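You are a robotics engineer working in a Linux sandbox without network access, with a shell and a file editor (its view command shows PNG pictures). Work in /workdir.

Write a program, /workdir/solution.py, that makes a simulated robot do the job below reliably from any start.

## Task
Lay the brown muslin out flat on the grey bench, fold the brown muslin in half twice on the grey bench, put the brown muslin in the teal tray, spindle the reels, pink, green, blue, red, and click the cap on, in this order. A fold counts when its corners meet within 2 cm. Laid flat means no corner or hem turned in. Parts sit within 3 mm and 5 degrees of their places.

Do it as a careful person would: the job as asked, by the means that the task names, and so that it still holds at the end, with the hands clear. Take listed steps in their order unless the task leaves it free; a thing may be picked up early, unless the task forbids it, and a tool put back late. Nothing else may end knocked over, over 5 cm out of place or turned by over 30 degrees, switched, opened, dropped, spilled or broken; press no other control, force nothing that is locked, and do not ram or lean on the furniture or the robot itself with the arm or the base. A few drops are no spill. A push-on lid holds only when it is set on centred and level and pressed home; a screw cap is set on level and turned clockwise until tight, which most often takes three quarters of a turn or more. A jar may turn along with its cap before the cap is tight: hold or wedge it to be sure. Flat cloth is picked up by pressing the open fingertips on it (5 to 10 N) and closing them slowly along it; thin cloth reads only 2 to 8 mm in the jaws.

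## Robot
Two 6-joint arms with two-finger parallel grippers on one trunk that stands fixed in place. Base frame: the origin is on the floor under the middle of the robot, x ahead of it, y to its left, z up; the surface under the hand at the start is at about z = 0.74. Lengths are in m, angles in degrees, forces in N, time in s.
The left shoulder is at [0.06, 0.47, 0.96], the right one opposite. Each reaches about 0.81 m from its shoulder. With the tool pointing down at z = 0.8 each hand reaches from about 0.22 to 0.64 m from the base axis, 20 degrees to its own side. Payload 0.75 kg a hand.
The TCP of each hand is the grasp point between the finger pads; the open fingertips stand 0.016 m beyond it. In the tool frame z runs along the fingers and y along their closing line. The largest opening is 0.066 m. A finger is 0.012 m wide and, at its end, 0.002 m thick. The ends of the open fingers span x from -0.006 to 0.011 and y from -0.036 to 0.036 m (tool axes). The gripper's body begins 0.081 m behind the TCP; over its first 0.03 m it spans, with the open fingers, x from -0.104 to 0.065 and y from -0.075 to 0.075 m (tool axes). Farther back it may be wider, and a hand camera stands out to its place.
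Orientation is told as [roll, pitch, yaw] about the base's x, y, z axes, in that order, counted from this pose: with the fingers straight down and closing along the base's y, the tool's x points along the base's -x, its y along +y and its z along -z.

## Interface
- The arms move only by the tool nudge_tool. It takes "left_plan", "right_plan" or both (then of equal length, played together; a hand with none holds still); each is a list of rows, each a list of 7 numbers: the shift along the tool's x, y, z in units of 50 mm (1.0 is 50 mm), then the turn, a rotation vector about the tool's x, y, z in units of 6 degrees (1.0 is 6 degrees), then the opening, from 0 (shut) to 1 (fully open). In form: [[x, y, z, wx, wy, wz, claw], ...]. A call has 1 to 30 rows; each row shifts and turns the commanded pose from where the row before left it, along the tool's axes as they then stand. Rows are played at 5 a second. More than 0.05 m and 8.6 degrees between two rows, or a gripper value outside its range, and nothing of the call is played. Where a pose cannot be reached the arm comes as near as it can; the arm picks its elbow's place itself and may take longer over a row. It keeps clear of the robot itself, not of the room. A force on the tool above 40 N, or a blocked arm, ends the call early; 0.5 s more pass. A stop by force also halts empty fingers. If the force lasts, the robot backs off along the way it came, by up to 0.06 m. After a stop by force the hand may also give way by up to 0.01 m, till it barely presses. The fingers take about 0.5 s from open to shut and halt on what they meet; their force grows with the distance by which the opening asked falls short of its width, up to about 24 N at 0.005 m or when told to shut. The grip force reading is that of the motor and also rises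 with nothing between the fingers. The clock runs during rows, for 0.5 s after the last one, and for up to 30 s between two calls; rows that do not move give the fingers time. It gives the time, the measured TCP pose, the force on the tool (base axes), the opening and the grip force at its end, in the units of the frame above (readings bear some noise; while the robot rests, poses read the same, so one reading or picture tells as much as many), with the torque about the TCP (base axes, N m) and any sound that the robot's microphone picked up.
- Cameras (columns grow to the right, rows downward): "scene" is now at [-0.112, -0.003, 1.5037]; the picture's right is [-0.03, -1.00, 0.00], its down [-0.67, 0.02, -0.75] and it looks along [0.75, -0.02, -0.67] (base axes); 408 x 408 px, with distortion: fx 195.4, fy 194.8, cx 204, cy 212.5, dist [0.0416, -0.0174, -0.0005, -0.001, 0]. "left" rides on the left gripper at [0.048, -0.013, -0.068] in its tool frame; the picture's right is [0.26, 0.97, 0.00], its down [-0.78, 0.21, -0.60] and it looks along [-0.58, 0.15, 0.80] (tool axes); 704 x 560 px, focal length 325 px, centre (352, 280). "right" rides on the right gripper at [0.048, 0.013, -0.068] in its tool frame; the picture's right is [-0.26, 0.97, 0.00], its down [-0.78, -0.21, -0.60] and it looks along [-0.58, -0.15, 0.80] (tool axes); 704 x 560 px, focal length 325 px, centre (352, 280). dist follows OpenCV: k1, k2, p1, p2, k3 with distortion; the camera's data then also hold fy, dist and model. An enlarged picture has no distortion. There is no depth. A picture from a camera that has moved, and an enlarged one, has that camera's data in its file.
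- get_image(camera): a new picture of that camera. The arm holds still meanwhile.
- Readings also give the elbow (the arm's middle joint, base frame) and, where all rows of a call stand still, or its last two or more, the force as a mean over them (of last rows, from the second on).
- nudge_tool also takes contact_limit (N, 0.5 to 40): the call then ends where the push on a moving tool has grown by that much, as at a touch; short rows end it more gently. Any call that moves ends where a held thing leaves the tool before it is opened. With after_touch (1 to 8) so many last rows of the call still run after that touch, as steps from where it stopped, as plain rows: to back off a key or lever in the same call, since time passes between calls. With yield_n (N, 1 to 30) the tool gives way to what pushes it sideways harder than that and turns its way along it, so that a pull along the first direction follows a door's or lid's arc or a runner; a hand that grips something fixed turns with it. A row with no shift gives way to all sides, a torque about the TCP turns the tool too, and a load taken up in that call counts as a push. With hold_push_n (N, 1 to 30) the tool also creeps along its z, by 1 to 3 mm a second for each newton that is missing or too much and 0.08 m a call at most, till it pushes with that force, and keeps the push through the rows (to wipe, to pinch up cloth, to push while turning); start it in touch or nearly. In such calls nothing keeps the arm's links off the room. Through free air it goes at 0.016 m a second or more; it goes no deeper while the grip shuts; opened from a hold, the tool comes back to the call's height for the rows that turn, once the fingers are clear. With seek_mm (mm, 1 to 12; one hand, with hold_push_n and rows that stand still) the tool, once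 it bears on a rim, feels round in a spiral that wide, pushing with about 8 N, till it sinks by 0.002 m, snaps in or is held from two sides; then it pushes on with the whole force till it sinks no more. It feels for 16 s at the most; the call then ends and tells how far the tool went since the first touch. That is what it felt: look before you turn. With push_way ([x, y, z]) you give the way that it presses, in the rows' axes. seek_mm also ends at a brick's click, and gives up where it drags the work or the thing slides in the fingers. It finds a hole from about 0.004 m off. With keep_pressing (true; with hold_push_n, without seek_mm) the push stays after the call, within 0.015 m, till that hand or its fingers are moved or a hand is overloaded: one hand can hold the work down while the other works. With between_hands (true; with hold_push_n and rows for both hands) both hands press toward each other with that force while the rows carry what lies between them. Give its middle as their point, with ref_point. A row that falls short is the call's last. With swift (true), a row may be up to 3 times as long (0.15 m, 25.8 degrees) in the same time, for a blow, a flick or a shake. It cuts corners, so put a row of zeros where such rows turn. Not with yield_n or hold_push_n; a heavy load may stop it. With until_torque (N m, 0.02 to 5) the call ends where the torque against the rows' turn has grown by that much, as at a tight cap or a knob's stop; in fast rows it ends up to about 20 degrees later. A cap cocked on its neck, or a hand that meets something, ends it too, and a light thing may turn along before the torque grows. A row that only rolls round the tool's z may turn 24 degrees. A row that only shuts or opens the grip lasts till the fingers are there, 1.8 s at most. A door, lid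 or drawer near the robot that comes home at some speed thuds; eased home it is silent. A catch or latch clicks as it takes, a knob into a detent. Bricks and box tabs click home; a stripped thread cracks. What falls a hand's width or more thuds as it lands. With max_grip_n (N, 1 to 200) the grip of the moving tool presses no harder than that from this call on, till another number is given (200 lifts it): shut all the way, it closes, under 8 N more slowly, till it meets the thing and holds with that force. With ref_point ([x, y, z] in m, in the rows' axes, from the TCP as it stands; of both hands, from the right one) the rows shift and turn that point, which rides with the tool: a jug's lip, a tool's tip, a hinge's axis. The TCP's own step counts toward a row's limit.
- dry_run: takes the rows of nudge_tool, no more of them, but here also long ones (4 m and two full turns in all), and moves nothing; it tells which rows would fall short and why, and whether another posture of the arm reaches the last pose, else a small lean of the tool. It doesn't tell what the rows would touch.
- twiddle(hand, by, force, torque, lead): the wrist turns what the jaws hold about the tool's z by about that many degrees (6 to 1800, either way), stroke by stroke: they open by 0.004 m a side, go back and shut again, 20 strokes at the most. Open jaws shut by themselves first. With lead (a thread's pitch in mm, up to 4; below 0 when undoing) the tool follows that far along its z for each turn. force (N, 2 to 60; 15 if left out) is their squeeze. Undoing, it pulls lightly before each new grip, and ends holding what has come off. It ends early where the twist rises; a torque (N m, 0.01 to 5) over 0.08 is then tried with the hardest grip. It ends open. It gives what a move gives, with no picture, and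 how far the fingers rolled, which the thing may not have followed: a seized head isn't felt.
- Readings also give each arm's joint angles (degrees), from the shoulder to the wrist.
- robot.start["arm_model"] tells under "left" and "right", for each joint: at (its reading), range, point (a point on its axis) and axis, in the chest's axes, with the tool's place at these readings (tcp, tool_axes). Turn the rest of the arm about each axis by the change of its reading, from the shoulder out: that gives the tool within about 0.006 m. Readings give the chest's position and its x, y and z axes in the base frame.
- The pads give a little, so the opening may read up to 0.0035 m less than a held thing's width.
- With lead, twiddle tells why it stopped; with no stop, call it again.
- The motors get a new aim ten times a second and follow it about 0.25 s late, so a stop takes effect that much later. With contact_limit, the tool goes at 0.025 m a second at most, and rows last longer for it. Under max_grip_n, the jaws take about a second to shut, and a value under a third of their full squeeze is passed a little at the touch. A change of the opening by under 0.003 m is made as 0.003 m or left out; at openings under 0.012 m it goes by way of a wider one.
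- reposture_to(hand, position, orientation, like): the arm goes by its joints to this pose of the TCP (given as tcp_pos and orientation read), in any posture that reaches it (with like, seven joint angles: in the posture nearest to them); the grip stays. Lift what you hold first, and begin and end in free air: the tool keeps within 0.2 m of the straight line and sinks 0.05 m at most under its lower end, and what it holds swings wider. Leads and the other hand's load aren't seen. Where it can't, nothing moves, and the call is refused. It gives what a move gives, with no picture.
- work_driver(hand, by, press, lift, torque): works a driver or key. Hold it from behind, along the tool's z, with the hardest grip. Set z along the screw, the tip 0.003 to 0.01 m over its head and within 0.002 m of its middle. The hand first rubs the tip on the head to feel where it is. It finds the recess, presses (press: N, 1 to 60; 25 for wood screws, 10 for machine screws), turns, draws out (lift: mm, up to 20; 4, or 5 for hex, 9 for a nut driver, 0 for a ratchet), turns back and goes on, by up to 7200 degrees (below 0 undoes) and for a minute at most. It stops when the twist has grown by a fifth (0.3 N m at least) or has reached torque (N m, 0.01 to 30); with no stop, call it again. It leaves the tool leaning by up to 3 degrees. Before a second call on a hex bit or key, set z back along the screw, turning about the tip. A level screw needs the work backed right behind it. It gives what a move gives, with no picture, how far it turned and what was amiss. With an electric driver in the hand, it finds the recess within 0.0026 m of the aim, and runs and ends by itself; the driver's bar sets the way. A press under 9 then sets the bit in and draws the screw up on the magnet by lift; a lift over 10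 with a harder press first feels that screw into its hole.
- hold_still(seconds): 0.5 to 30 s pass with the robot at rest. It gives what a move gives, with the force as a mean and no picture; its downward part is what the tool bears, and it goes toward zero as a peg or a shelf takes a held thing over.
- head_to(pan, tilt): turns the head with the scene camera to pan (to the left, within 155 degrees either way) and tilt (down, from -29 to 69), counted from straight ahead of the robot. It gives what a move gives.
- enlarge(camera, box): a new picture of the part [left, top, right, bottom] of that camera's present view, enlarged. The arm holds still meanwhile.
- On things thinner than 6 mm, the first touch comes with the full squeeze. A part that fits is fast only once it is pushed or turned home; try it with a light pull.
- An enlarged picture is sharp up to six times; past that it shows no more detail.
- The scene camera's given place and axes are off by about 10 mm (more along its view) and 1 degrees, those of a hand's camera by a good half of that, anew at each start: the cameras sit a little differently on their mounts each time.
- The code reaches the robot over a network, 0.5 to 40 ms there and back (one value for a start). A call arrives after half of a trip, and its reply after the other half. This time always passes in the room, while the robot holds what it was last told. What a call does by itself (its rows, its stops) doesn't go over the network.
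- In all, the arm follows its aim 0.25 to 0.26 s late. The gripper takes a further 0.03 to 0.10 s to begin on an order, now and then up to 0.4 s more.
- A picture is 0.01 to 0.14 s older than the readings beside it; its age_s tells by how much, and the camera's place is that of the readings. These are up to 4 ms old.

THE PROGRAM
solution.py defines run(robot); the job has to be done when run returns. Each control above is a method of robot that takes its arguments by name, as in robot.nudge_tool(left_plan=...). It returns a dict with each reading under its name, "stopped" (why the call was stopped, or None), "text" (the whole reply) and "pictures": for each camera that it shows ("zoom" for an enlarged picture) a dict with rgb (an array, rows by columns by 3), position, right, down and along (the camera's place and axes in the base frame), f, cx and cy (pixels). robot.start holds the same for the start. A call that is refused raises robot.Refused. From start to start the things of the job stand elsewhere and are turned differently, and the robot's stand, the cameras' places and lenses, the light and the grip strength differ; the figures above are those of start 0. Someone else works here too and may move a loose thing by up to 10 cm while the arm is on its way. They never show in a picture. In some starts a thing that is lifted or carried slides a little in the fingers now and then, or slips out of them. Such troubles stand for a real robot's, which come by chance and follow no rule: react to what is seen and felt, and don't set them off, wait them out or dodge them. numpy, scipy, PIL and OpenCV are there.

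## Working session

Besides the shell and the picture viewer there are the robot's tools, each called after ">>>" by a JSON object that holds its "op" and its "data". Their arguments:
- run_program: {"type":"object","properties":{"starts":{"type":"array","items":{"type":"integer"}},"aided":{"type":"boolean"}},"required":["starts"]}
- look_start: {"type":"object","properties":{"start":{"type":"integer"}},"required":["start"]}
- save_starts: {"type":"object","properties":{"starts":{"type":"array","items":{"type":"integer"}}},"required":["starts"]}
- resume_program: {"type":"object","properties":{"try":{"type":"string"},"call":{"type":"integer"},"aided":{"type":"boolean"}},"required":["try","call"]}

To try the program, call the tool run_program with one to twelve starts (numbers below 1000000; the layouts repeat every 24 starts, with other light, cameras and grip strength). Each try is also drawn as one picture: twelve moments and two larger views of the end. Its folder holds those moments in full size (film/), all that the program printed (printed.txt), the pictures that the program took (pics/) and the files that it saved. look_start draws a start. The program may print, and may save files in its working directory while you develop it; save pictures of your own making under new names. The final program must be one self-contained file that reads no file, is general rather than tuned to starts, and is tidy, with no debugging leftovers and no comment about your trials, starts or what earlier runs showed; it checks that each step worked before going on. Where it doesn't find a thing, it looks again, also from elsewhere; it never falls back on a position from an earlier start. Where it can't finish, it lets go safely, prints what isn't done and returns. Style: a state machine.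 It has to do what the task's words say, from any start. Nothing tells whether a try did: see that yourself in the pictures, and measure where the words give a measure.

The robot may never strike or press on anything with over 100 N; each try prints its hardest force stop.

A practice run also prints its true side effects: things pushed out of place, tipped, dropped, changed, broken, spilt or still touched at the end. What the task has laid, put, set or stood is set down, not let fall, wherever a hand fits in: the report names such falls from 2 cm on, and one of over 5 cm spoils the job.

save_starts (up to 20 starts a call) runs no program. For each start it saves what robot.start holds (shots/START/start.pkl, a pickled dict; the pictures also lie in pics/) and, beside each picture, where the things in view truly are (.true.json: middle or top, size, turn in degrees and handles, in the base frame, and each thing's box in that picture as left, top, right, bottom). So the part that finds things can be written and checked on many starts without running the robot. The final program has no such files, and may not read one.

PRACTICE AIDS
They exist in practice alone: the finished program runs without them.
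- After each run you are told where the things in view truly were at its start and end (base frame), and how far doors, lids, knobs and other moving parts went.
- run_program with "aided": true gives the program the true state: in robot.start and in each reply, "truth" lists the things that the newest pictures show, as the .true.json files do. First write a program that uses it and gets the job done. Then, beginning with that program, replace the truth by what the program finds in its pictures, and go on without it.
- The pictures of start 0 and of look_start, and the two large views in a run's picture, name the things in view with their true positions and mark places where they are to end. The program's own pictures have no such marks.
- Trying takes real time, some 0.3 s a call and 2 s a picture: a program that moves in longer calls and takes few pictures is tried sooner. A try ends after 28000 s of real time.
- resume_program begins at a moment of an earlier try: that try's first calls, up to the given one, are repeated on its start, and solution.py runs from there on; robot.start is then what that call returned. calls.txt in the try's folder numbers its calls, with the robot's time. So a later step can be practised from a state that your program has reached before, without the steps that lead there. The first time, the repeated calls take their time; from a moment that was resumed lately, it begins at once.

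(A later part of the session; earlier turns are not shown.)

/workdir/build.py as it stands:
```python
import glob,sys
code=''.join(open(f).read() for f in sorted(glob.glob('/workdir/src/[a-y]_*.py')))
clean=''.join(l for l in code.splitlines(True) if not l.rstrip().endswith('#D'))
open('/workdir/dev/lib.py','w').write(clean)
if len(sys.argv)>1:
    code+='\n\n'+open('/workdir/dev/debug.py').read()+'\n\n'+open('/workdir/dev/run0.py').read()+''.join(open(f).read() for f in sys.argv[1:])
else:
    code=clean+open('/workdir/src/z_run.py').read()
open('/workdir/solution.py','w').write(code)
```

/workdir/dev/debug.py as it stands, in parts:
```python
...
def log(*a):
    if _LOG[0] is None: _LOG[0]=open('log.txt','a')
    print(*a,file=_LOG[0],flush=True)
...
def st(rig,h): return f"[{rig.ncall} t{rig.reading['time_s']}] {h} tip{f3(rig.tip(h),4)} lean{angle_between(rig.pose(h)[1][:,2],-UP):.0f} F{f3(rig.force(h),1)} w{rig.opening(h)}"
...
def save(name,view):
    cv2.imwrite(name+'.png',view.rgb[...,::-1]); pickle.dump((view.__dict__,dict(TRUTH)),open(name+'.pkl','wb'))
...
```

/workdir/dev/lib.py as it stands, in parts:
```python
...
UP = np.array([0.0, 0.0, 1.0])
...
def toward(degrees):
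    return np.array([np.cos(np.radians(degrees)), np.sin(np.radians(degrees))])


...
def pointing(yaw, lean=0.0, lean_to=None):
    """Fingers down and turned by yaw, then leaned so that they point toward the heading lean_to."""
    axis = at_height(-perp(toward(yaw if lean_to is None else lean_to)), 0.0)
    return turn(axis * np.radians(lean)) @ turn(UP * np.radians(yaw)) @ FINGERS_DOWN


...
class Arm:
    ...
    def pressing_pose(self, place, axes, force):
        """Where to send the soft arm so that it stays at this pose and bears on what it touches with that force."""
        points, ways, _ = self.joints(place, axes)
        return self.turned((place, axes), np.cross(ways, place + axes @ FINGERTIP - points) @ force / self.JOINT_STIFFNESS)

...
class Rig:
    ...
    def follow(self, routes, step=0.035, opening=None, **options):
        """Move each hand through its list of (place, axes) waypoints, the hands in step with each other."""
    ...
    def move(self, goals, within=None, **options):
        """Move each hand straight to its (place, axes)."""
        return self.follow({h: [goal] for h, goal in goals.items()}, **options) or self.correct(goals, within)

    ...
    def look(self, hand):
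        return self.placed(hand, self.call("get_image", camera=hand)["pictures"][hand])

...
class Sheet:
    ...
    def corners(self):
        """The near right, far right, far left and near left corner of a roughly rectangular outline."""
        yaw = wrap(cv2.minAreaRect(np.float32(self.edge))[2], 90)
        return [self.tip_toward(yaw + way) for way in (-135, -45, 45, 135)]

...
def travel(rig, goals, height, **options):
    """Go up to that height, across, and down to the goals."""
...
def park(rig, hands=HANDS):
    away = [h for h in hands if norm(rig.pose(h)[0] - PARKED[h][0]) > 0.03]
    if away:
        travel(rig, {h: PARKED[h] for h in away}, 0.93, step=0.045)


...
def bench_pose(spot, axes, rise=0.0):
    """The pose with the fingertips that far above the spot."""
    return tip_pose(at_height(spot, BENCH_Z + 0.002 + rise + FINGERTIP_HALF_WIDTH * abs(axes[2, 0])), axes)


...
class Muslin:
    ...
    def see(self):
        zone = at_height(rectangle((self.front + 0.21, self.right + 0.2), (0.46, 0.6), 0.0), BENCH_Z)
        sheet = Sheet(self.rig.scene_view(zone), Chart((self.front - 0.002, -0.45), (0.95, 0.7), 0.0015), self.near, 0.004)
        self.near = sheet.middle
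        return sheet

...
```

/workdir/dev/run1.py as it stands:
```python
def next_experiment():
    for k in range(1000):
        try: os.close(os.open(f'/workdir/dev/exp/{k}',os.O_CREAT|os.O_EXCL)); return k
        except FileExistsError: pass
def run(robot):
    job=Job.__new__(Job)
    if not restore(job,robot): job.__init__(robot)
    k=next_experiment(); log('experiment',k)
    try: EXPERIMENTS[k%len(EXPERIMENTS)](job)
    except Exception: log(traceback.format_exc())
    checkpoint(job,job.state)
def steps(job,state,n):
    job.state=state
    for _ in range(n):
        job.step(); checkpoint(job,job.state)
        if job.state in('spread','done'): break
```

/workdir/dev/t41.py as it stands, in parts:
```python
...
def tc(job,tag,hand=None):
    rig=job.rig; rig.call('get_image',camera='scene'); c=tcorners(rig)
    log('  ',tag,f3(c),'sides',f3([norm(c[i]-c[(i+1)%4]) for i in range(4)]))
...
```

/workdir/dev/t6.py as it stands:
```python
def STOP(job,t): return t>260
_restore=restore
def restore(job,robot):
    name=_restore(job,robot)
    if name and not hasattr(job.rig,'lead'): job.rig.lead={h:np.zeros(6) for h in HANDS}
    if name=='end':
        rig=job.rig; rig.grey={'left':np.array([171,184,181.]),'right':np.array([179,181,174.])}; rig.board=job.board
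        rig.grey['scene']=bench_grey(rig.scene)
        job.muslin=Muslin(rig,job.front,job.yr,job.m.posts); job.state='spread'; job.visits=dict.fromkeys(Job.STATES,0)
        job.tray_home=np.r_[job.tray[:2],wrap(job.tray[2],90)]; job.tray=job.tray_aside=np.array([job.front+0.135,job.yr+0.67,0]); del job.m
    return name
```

>>> {"op": "resume_program", "data": {"try": "110_start1", "call": 158, "aided": true}}

```text
start 1: the program ran to its end; ended at 322 s after 59 calls; force stops 0; side effects: ck tray was pushed out of place; picture: runs/111_start1/film.png
truly, at the start (base frame, m): brown muslin middle [0.48, 0.016, 0.76], its own corners [[0.443, -0.01, 0.741], [0.496, -0.1, 0.745], [0.476, 0.095, 0.772], [0.447, 0.132, 0.742]], 20% lying open; grey bench top [0.68, 0.035, 0.74], turned -90.0 degrees; tray top [0.506, 0.293, 0.745], turned -91.0 degrees; pink lace reel middle [0.473, -0.341, 0.76], turned 76.0 degrees; green lace reel middle [0.354, -0.195, 0.76], turned -47.0 degrees; blue lace reel middle [0.304, -0.316, 0.756], turned -174.0 degrees; red lace reel middle [0.383, -0.383, 0.756], turned 93.0 degrees; wooden end cap middle [0.519, -0.163, 0.751], turned 178.0 degrees; small project board middle [0.47, -0.27, 0.744], turned -90.0 degrees; reel spindle middle [0.56, -0.245, 0.805], turned -90.0 degrees; teal tray middle [0.506, 0.293, 0.755], turned -91.0 degrees
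truly, at the end (base frame, m): brown muslin middle [0.453, 0.155, 0.741], its own corners [[0.624, 0.334, 0.741], [0.634, -0.016, 0.751], [0.291, -0.024, 0.754], [0.273, 0.323, 0.733]], 99% lying open; grey bench top [0.68, 0.035, 0.74], turned -90.0 degrees; tray top [0.414, 0.576, 0.745], turned -89.0 degrees; pink lace reel middle [0.473, -0.341, 0.76], turned 76.0 degrees; green lace reel middle [0.354, -0.195, 0.76], turned -47.0 degrees; blue lace reel middle [0.304, -0.316, 0.756], turned -174.0 degrees; red lace reel middle [0.383, -0.383, 0.756], turned 93.0 degrees; wooden end cap middle [0.519, -0.163, 0.751], turned 178.0 degrees; teal tray middle [0.414, 0.576, 0.755], turned -89.0 degrees; small project board middle [0.47, -0.27, 0.744], turned -90.0 degrees; reel spindle middle [0.56, -0.245, 0.805], turned -90.0 degrees; yellow t-shirt middle [0.643, 0.549, 0.772], its own corners (two of the hem, then the upper outer ends) [[0.564, 0.545, 0.741], [0.636, 0.553, 0.741], [0.692, 0.451, 0.741], [0.588, 0.626, 0.741]], the middle of its top edge [0.727, 0.527, 0.745], 20% lying open
```

```bash
cd /workdir && C=3 H=450 ./show 1 '[sg][0-9]*'
```

```text
runs/111_start1/
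17:07:30
restore /workdir/runs/110_start1/ck_0158_spread.pkl 0.0004
experiment 0
     true [[0.668, 0.288, 0.741], [0.665, -0.065, 0.751], [0.331, -0.053, 0.756], [0.328, 0.284, 0.741]] open 0.96 top 0.756
   before [[0.668, 0.288, 0.741], [0.665, -0.065, 0.751], [0.331, -0.053, 0.756], [0.328, 0.284, 0.741]] sides [0.353, 0.334, 0.337, 0.34]
   sweep [167 t258.6] left tip[0.3667, 0.2465, 0.7435] lean0 F[-0.9, 1.5, 7.8] w0.0 [168 t261.1] left tip[0.3178, 0.2932, 0.7436] lean0 F[2.3, -1.8, 1.7] w0.0
   swept [[0.623, 0.333, 0.741], [0.632, -0.017, 0.751], [0.288, -0.023, 0.754], [0.271, 0.325, 0.732]] sides [0.35, 0.343, 0.349, 0.352]
   before [[0.623, 0.333, 0.741], [0.632, -0.017, 0.751], [0.288, -0.023, 0.754], [0.271, 0.325, 0.732]] sides [0.35, 0.343, 0.349, 0.352]
   REACH right -10.9 [0.373, -0.014, 0.798]
   REACH right -10.1 [0.375, -0.014, 0.794]
   REACH right -9.9 [0.376, -0.016, 0.792]
   REACH right -10.1 [0.378, -0.016, 0.792]
   REACH right -10.2 [0.38, -0.017, 0.792]
   REACH right -10.3 [0.381, -0.018, 0.792]
   REACH right -10.4 [0.381, -0.021, 0.791]
   sweep [179 t271.1] right tip[0.384, -0.017, 0.7765] lean3 F[0.7, 1.9, 0.3] w0.0 [180 t271.8] right tip[0.384, -0.0195, 0.7718] lean3 F[3.4, 3.9, -1.7] w0.0
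   REACH right -10.4 [0.381, -0.024, 0.787]
   swept [[0.623, 0.333, 0.741], [0.632, -0.017, 0.751], [0.288, -0.023, 0.754], [0.271, 0.325, 0.732]] sides [0.35, 0.343, 0.349, 0.352]
   REACH right -7.0 [0.382, -0.026, 0.794]
     true [[0.623, 0.333, 0.741], [0.632, -0.017, 0.751], [0.288, -0.023, 0.754], [0.271, 0.325, 0.732]] open 0.99 top 0.754
   dab [189 t288.3] left tip[0.345, 0.2691, 0.7433] lean0 F[-2.7, 1.3, 26.4] w0.0
   dabbed [[0.623, 0.333, 0.741], [0.632, -0.017, 0.751], [0.288, -0.023, 0.754], [0.271, 0.324, 0.732]] sides [0.35, 0.343, 0.348, 0.352]
   dab [194 t293.7] left tip[0.3348, 0.2786, 0.7431] lean0 F[-3.8, 1.6, 24.4] w0.0
   dabbed [[0.623, 0.333, 0.741], [0.632, -0.017, 0.751], [0.288, -0.023, 0.754], [0.272, 0.324, 0.733]] sides [0.35, 0.343, 0.348, 0.351]
   REACH right -11.0 [0.361, -0.026, 0.789]
   REACH right -10.4 [0.36, -0.03, 0.779]
   REACH right -10.2 [0.362, -0.033, 0.778]
   REACH right -10.3 [0.362, -0.034, 0.778]
   REACH right -10.2 [0.364, -0.035, 0.778]
   REACH right -10.5 [0.365, -0.035, 0.778]
   dab [204 t305.9] right tip[0.367, -0.0354, 0.7622] lean4 F[0.9, 0.7, -2.3] w0.0
   dabbed [[0.623, 0.333, 0.741], [0.632, -0.017, 0.751], [0.288, -0.023, 0.754], [0.272, 0.324, 0.733]] sides [0.35, 0.343, 0.348, 0.351]
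   REACH right -9.6 [0.351, -0.038, 0.833]
   REACH right -9.6 [0.355, -0.038, 0.838]
   REACH right -10.0 [0.356, -0.04, 0.837]
   REACH right -10.2 [0.357, -0.041, 0.835]
   REACH right -10.1 [0.358, -0.043, 0.834]
   REACH right -10.3 [0.358, -0.044, 0.832]
   dab [213 t314.8] right tip[0.3599, -0.0426, 0.8176] lean11 F[4.2, 5.4, -0.3] w0.0
   dabbed [[0.623, 0.333, 0.741], [0.632, -0.017, 0.751], [0.288, -0.023, 0.754], [0.272, 0.324, 0.733]] sides [0.35, 0.343, 0.348, 0.351]
   REACH right -5.2 [0.35, -0.051, 0.899]
     true [[0.623, 0.333, 0.741], [0.632, -0.017, 0.751], [0.288, -0.023, 0.754], [0.272, 0.324, 0.733]] open 0.99 top 0.754
== checkpoint 217 spread 322.4
```

View /workdir/view/a.png

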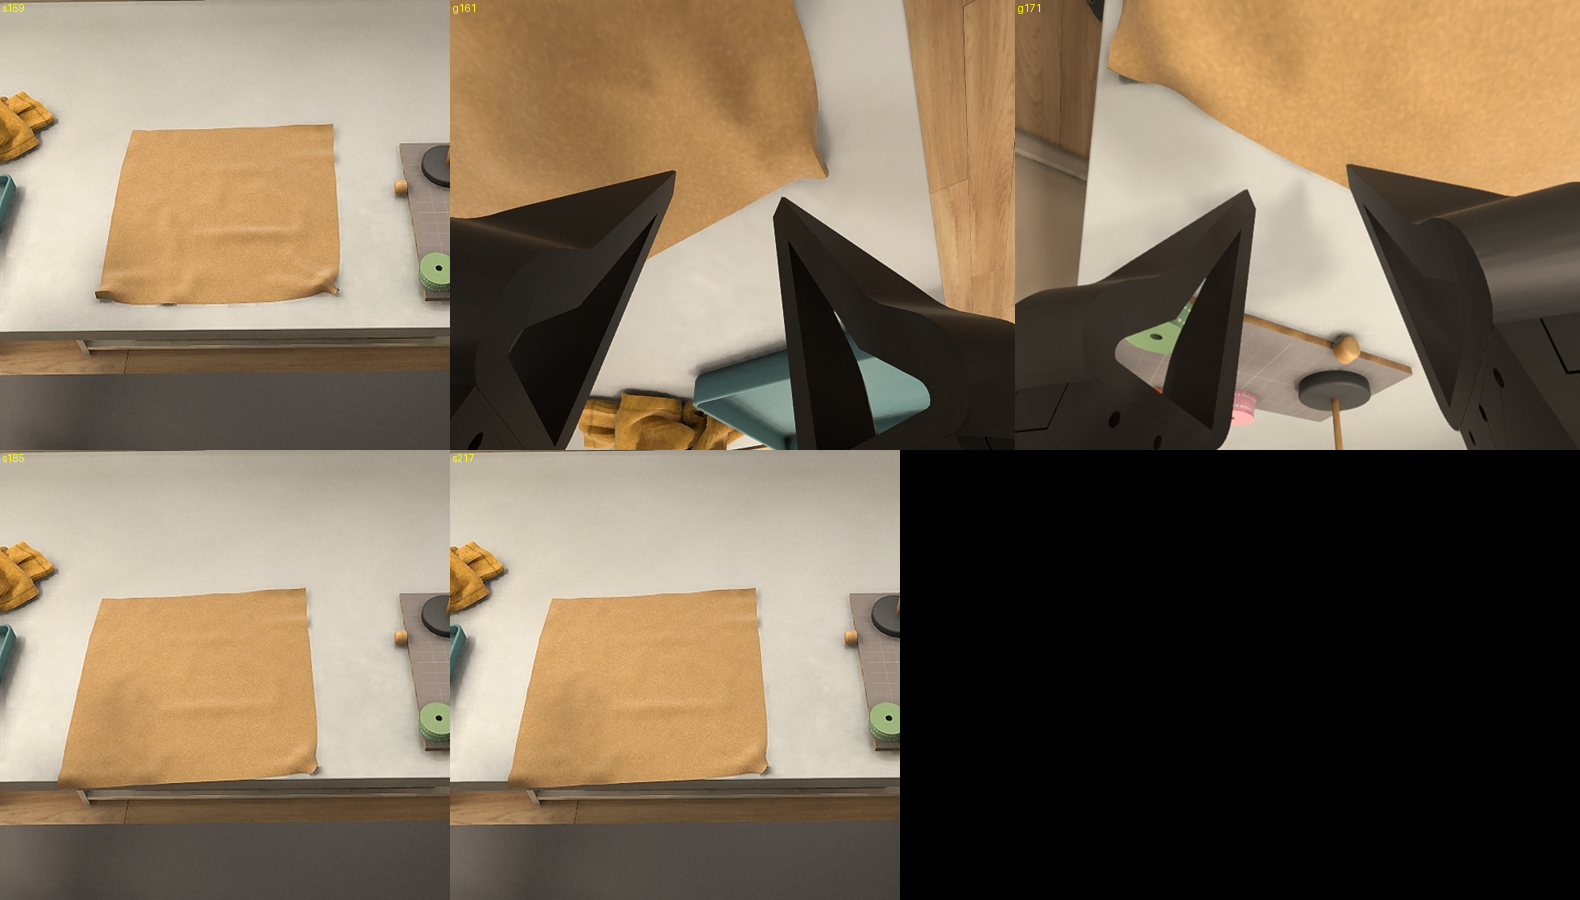

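```bash
cd /workdir && cat > dev/t42.py <<'E'
exec(open('/workdir/dev/t41.py').read())
def pin(job,hand,spot,yaw=0):
    rig=job.rig; ax=pointing(yaw); down=bench_pose(spot,ax)
    rig.move({hand:bench_pose(spot,ax,0.02)},opening={hand:0.03})
    rig.follow({hand:[down,rig.arms[hand].pressing_pose(*down,-10*UP)]},step=0.008,pressing=True); log('  pin',st(rig,hand))
def sweep(job,hand,corner,way,yaw,rise,back=0.05,beyond=0.018):
    rig=job.rig; u=toward(way); ax=pointing(yaw); a,b=corner-back*u,corner+beyond*u
    rig.move({hand:bench_pose(a,ax,0.03)},opening={hand:0.0})
    rig.move({hand:bench_pose(a,ax,rise)},within=0.001,step=0.01); s0=st(rig,hand)
    rig.move({hand:bench_pose(b,ax,rise)},step=0.008); log('   sweep',s0,st(rig,hand))
    rig.move({hand:bench_pose(b,ax,0.05)}); save(f'g{rig.ncall:03d}',rig.look(hand))
def e1(job):
    m=job.muslin; rig=job.rig
    nr,fr,fl,nl=[t.corner for t in m.see().corners()]
    nr=np.array([0.325,-0.058])
    travel(rig,{'left':bench_pose(nr+(0.17,0.2),pointing(-30),0.05),'right':bench_pose(nr+(0.02,0.02),pointing(135),0.05)},0.86)
    tc(job,'before'); save(f'g{rig.ncall:03d}',rig.look('right'))
    sweep(job,'right',nr,-135,135,0.005); tc(job,'swept free 5')
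    pin(job,'left',nr+(0.17,0.2),-30)
    sweep(job,'right',nr,-135,135,0.001); tc(job,'swept pinned')
    sweep(job,'right',nr,-135,135,-0.003); tc(job,'swept pinned hard')
    rig.move({'left':bench_pose(nr+(0.17,0.2),pointing(-30),0.05)})
    park(rig); m.see()
EXPERIMENTS=[e1]
E
rm -f dev/exp/*; python build.py dev/t42.py
```

```text
(no output)
```

>>> {"op": "resume_program", "data": {"try": "110_start1", "call": 158, "aided": true}}

```text
start 1: the program ran to its end; ended at 295 s after 39 calls; force stops 0; side effects: ck tray was pushed out of place; picture: runs/112_start1/film.png
truly, at the start (base frame, m): brown muslin middle [0.48, 0.016, 0.76], its own corners [[0.443, -0.01, 0.741], [0.496, -0.1, 0.745], [0.476, 0.095, 0.772], [0.447, 0.132, 0.742]], 20% lying open; grey bench top [0.68, 0.035, 0.74], turned -90.0 degrees; tray top [0.506, 0.293, 0.745], turned -91.0 degrees; pink lace reel middle [0.473, -0.341, 0.76], turned 76.0 degrees; green lace reel middle [0.354, -0.195, 0.76], turned -47.0 degrees; blue lace reel middle [0.304, -0.316, 0.756], turned -174.0 degrees; red lace reel middle [0.383, -0.383, 0.756], turned 93.0 degrees; wooden end cap middle [0.519, -0.163, 0.751], turned 178.0 degrees; small project board middle [0.47, -0.27, 0.744], turned -90.0 degrees; reel spindle middle [0.56, -0.245, 0.805], turned -90.0 degrees; teal tray middle [0.506, 0.293, 0.755], turned -91.0 degrees
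truly, at the end (base frame, m): brown muslin middle [0.484, 0.102, 0.742], its own corners [[0.663, 0.273, 0.741], [0.638, -0.076, 0.745], [0.314, -0.071, 0.75], [0.311, 0.257, 0.741]], 89% lying open; grey bench top [0.68, 0.035, 0.74], turned -90.0 degrees; tray top [0.414, 0.576, 0.745], turned -89.0 degrees; pink lace reel middle [0.473, -0.341, 0.76], turned 76.0 degrees; green lace reel middle [0.354, -0.195, 0.76], turned -47.0 degrees; blue lace reel middle [0.304, -0.316, 0.756], turned -174.0 degrees; red lace reel middle [0.383, -0.383, 0.756], turned 93.0 degrees; wooden end cap middle [0.519, -0.163, 0.751], turned 178.0 degrees; teal tray middle [0.414, 0.576, 0.755], turned -89.0 degrees; small project board middle [0.47, -0.27, 0.744], turned -90.0 degrees; reel spindle middle [0.56, -0.245, 0.805], turned -90.0 degrees; yellow t-shirt middle [0.643, 0.549, 0.772], its own corners (two of the hem, then the upper outer ends) [[0.564, 0.545, 0.741], [0.636, 0.553, 0.741], [0.692, 0.451, 0.741], [0.588, 0.626, 0.741]], the middle of its top edge [0.727, 0.527, 0.745], 20% lying open
```

```bash
cd /workdir && C=3 H=400 ./show 1 '[sg][0-9]*'
```

```text
runs/112_start1/
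17:09:45
restore /workdir/runs/110_start1/ck_0158_spread.pkl 0.0004
experiment 0
     true [[0.668, 0.288, 0.741], [0.665, -0.065, 0.751], [0.331, -0.053, 0.756], [0.328, 0.284, 0.741]] open 0.96 top 0.756
   before [[0.668, 0.288, 0.741], [0.665, -0.065, 0.751], [0.331, -0.053, 0.756], [0.328, 0.284, 0.741]] sides [0.353, 0.334, 0.337, 0.34]
   sweep [168 t261.9] right tip[0.361, -0.0215, 0.7486] lean0 F[0.4, 0.8, -0.3] w0.0 [169 t264.5] right tip[0.3123, -0.0691, 0.7473] lean0 F[2.9, 3.6, -2.6] w0.0
   swept free 5 [[0.668, 0.288, 0.741], [0.665, -0.065, 0.751], [0.323, -0.06, 0.754], [0.328, 0.284, 0.741]] sides [0.353, 0.342, 0.344, 0.34]
  pin [174 t268.1] left tip[0.4971, 0.1425, 0.7426] lean0 F[0.8, 0.4, 30.0] w0.0304
   sweep [180 t273.7] right tip[0.3614, -0.0227, 0.7434] lean0 F[2.9, 3.9, 0.1] w0.0 [181 t276.2] right tip[0.3131, -0.069, 0.7437] lean1 F[3.4, 5.0, -0.4] w0.0
   swept pinned [[0.668, 0.276, 0.741], [0.65, -0.074, 0.751], [0.312, -0.064, 0.753], [0.315, 0.271, 0.741]] sides [0.351, 0.338, 0.335, 0.353]
   sweep [190 t283.3] right tip[0.3621, -0.0202, 0.743] lean1 F[0.7, -0.8, 16.4] w0.0 [191 t286.3] right tip[0.3198, -0.0683, 0.7429] lean1 F[7.0, 7.2, 9.1] w0.0
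   swept pinned hard [[0.661, 0.271, 0.741], [0.634, -0.077, 0.748], [0.312, -0.069, 0.751], [0.311, 0.256, 0.741]] sides [0.349, 0.322, 0.325, 0.35]
     true [[0.662, 0.272, 0.741], [0.635, -0.077, 0.745], [0.311, -0.07, 0.75], [0.31, 0.258, 0.741]] open 0.89 top 0.757
== checkpoint 197 spread 295.2
```

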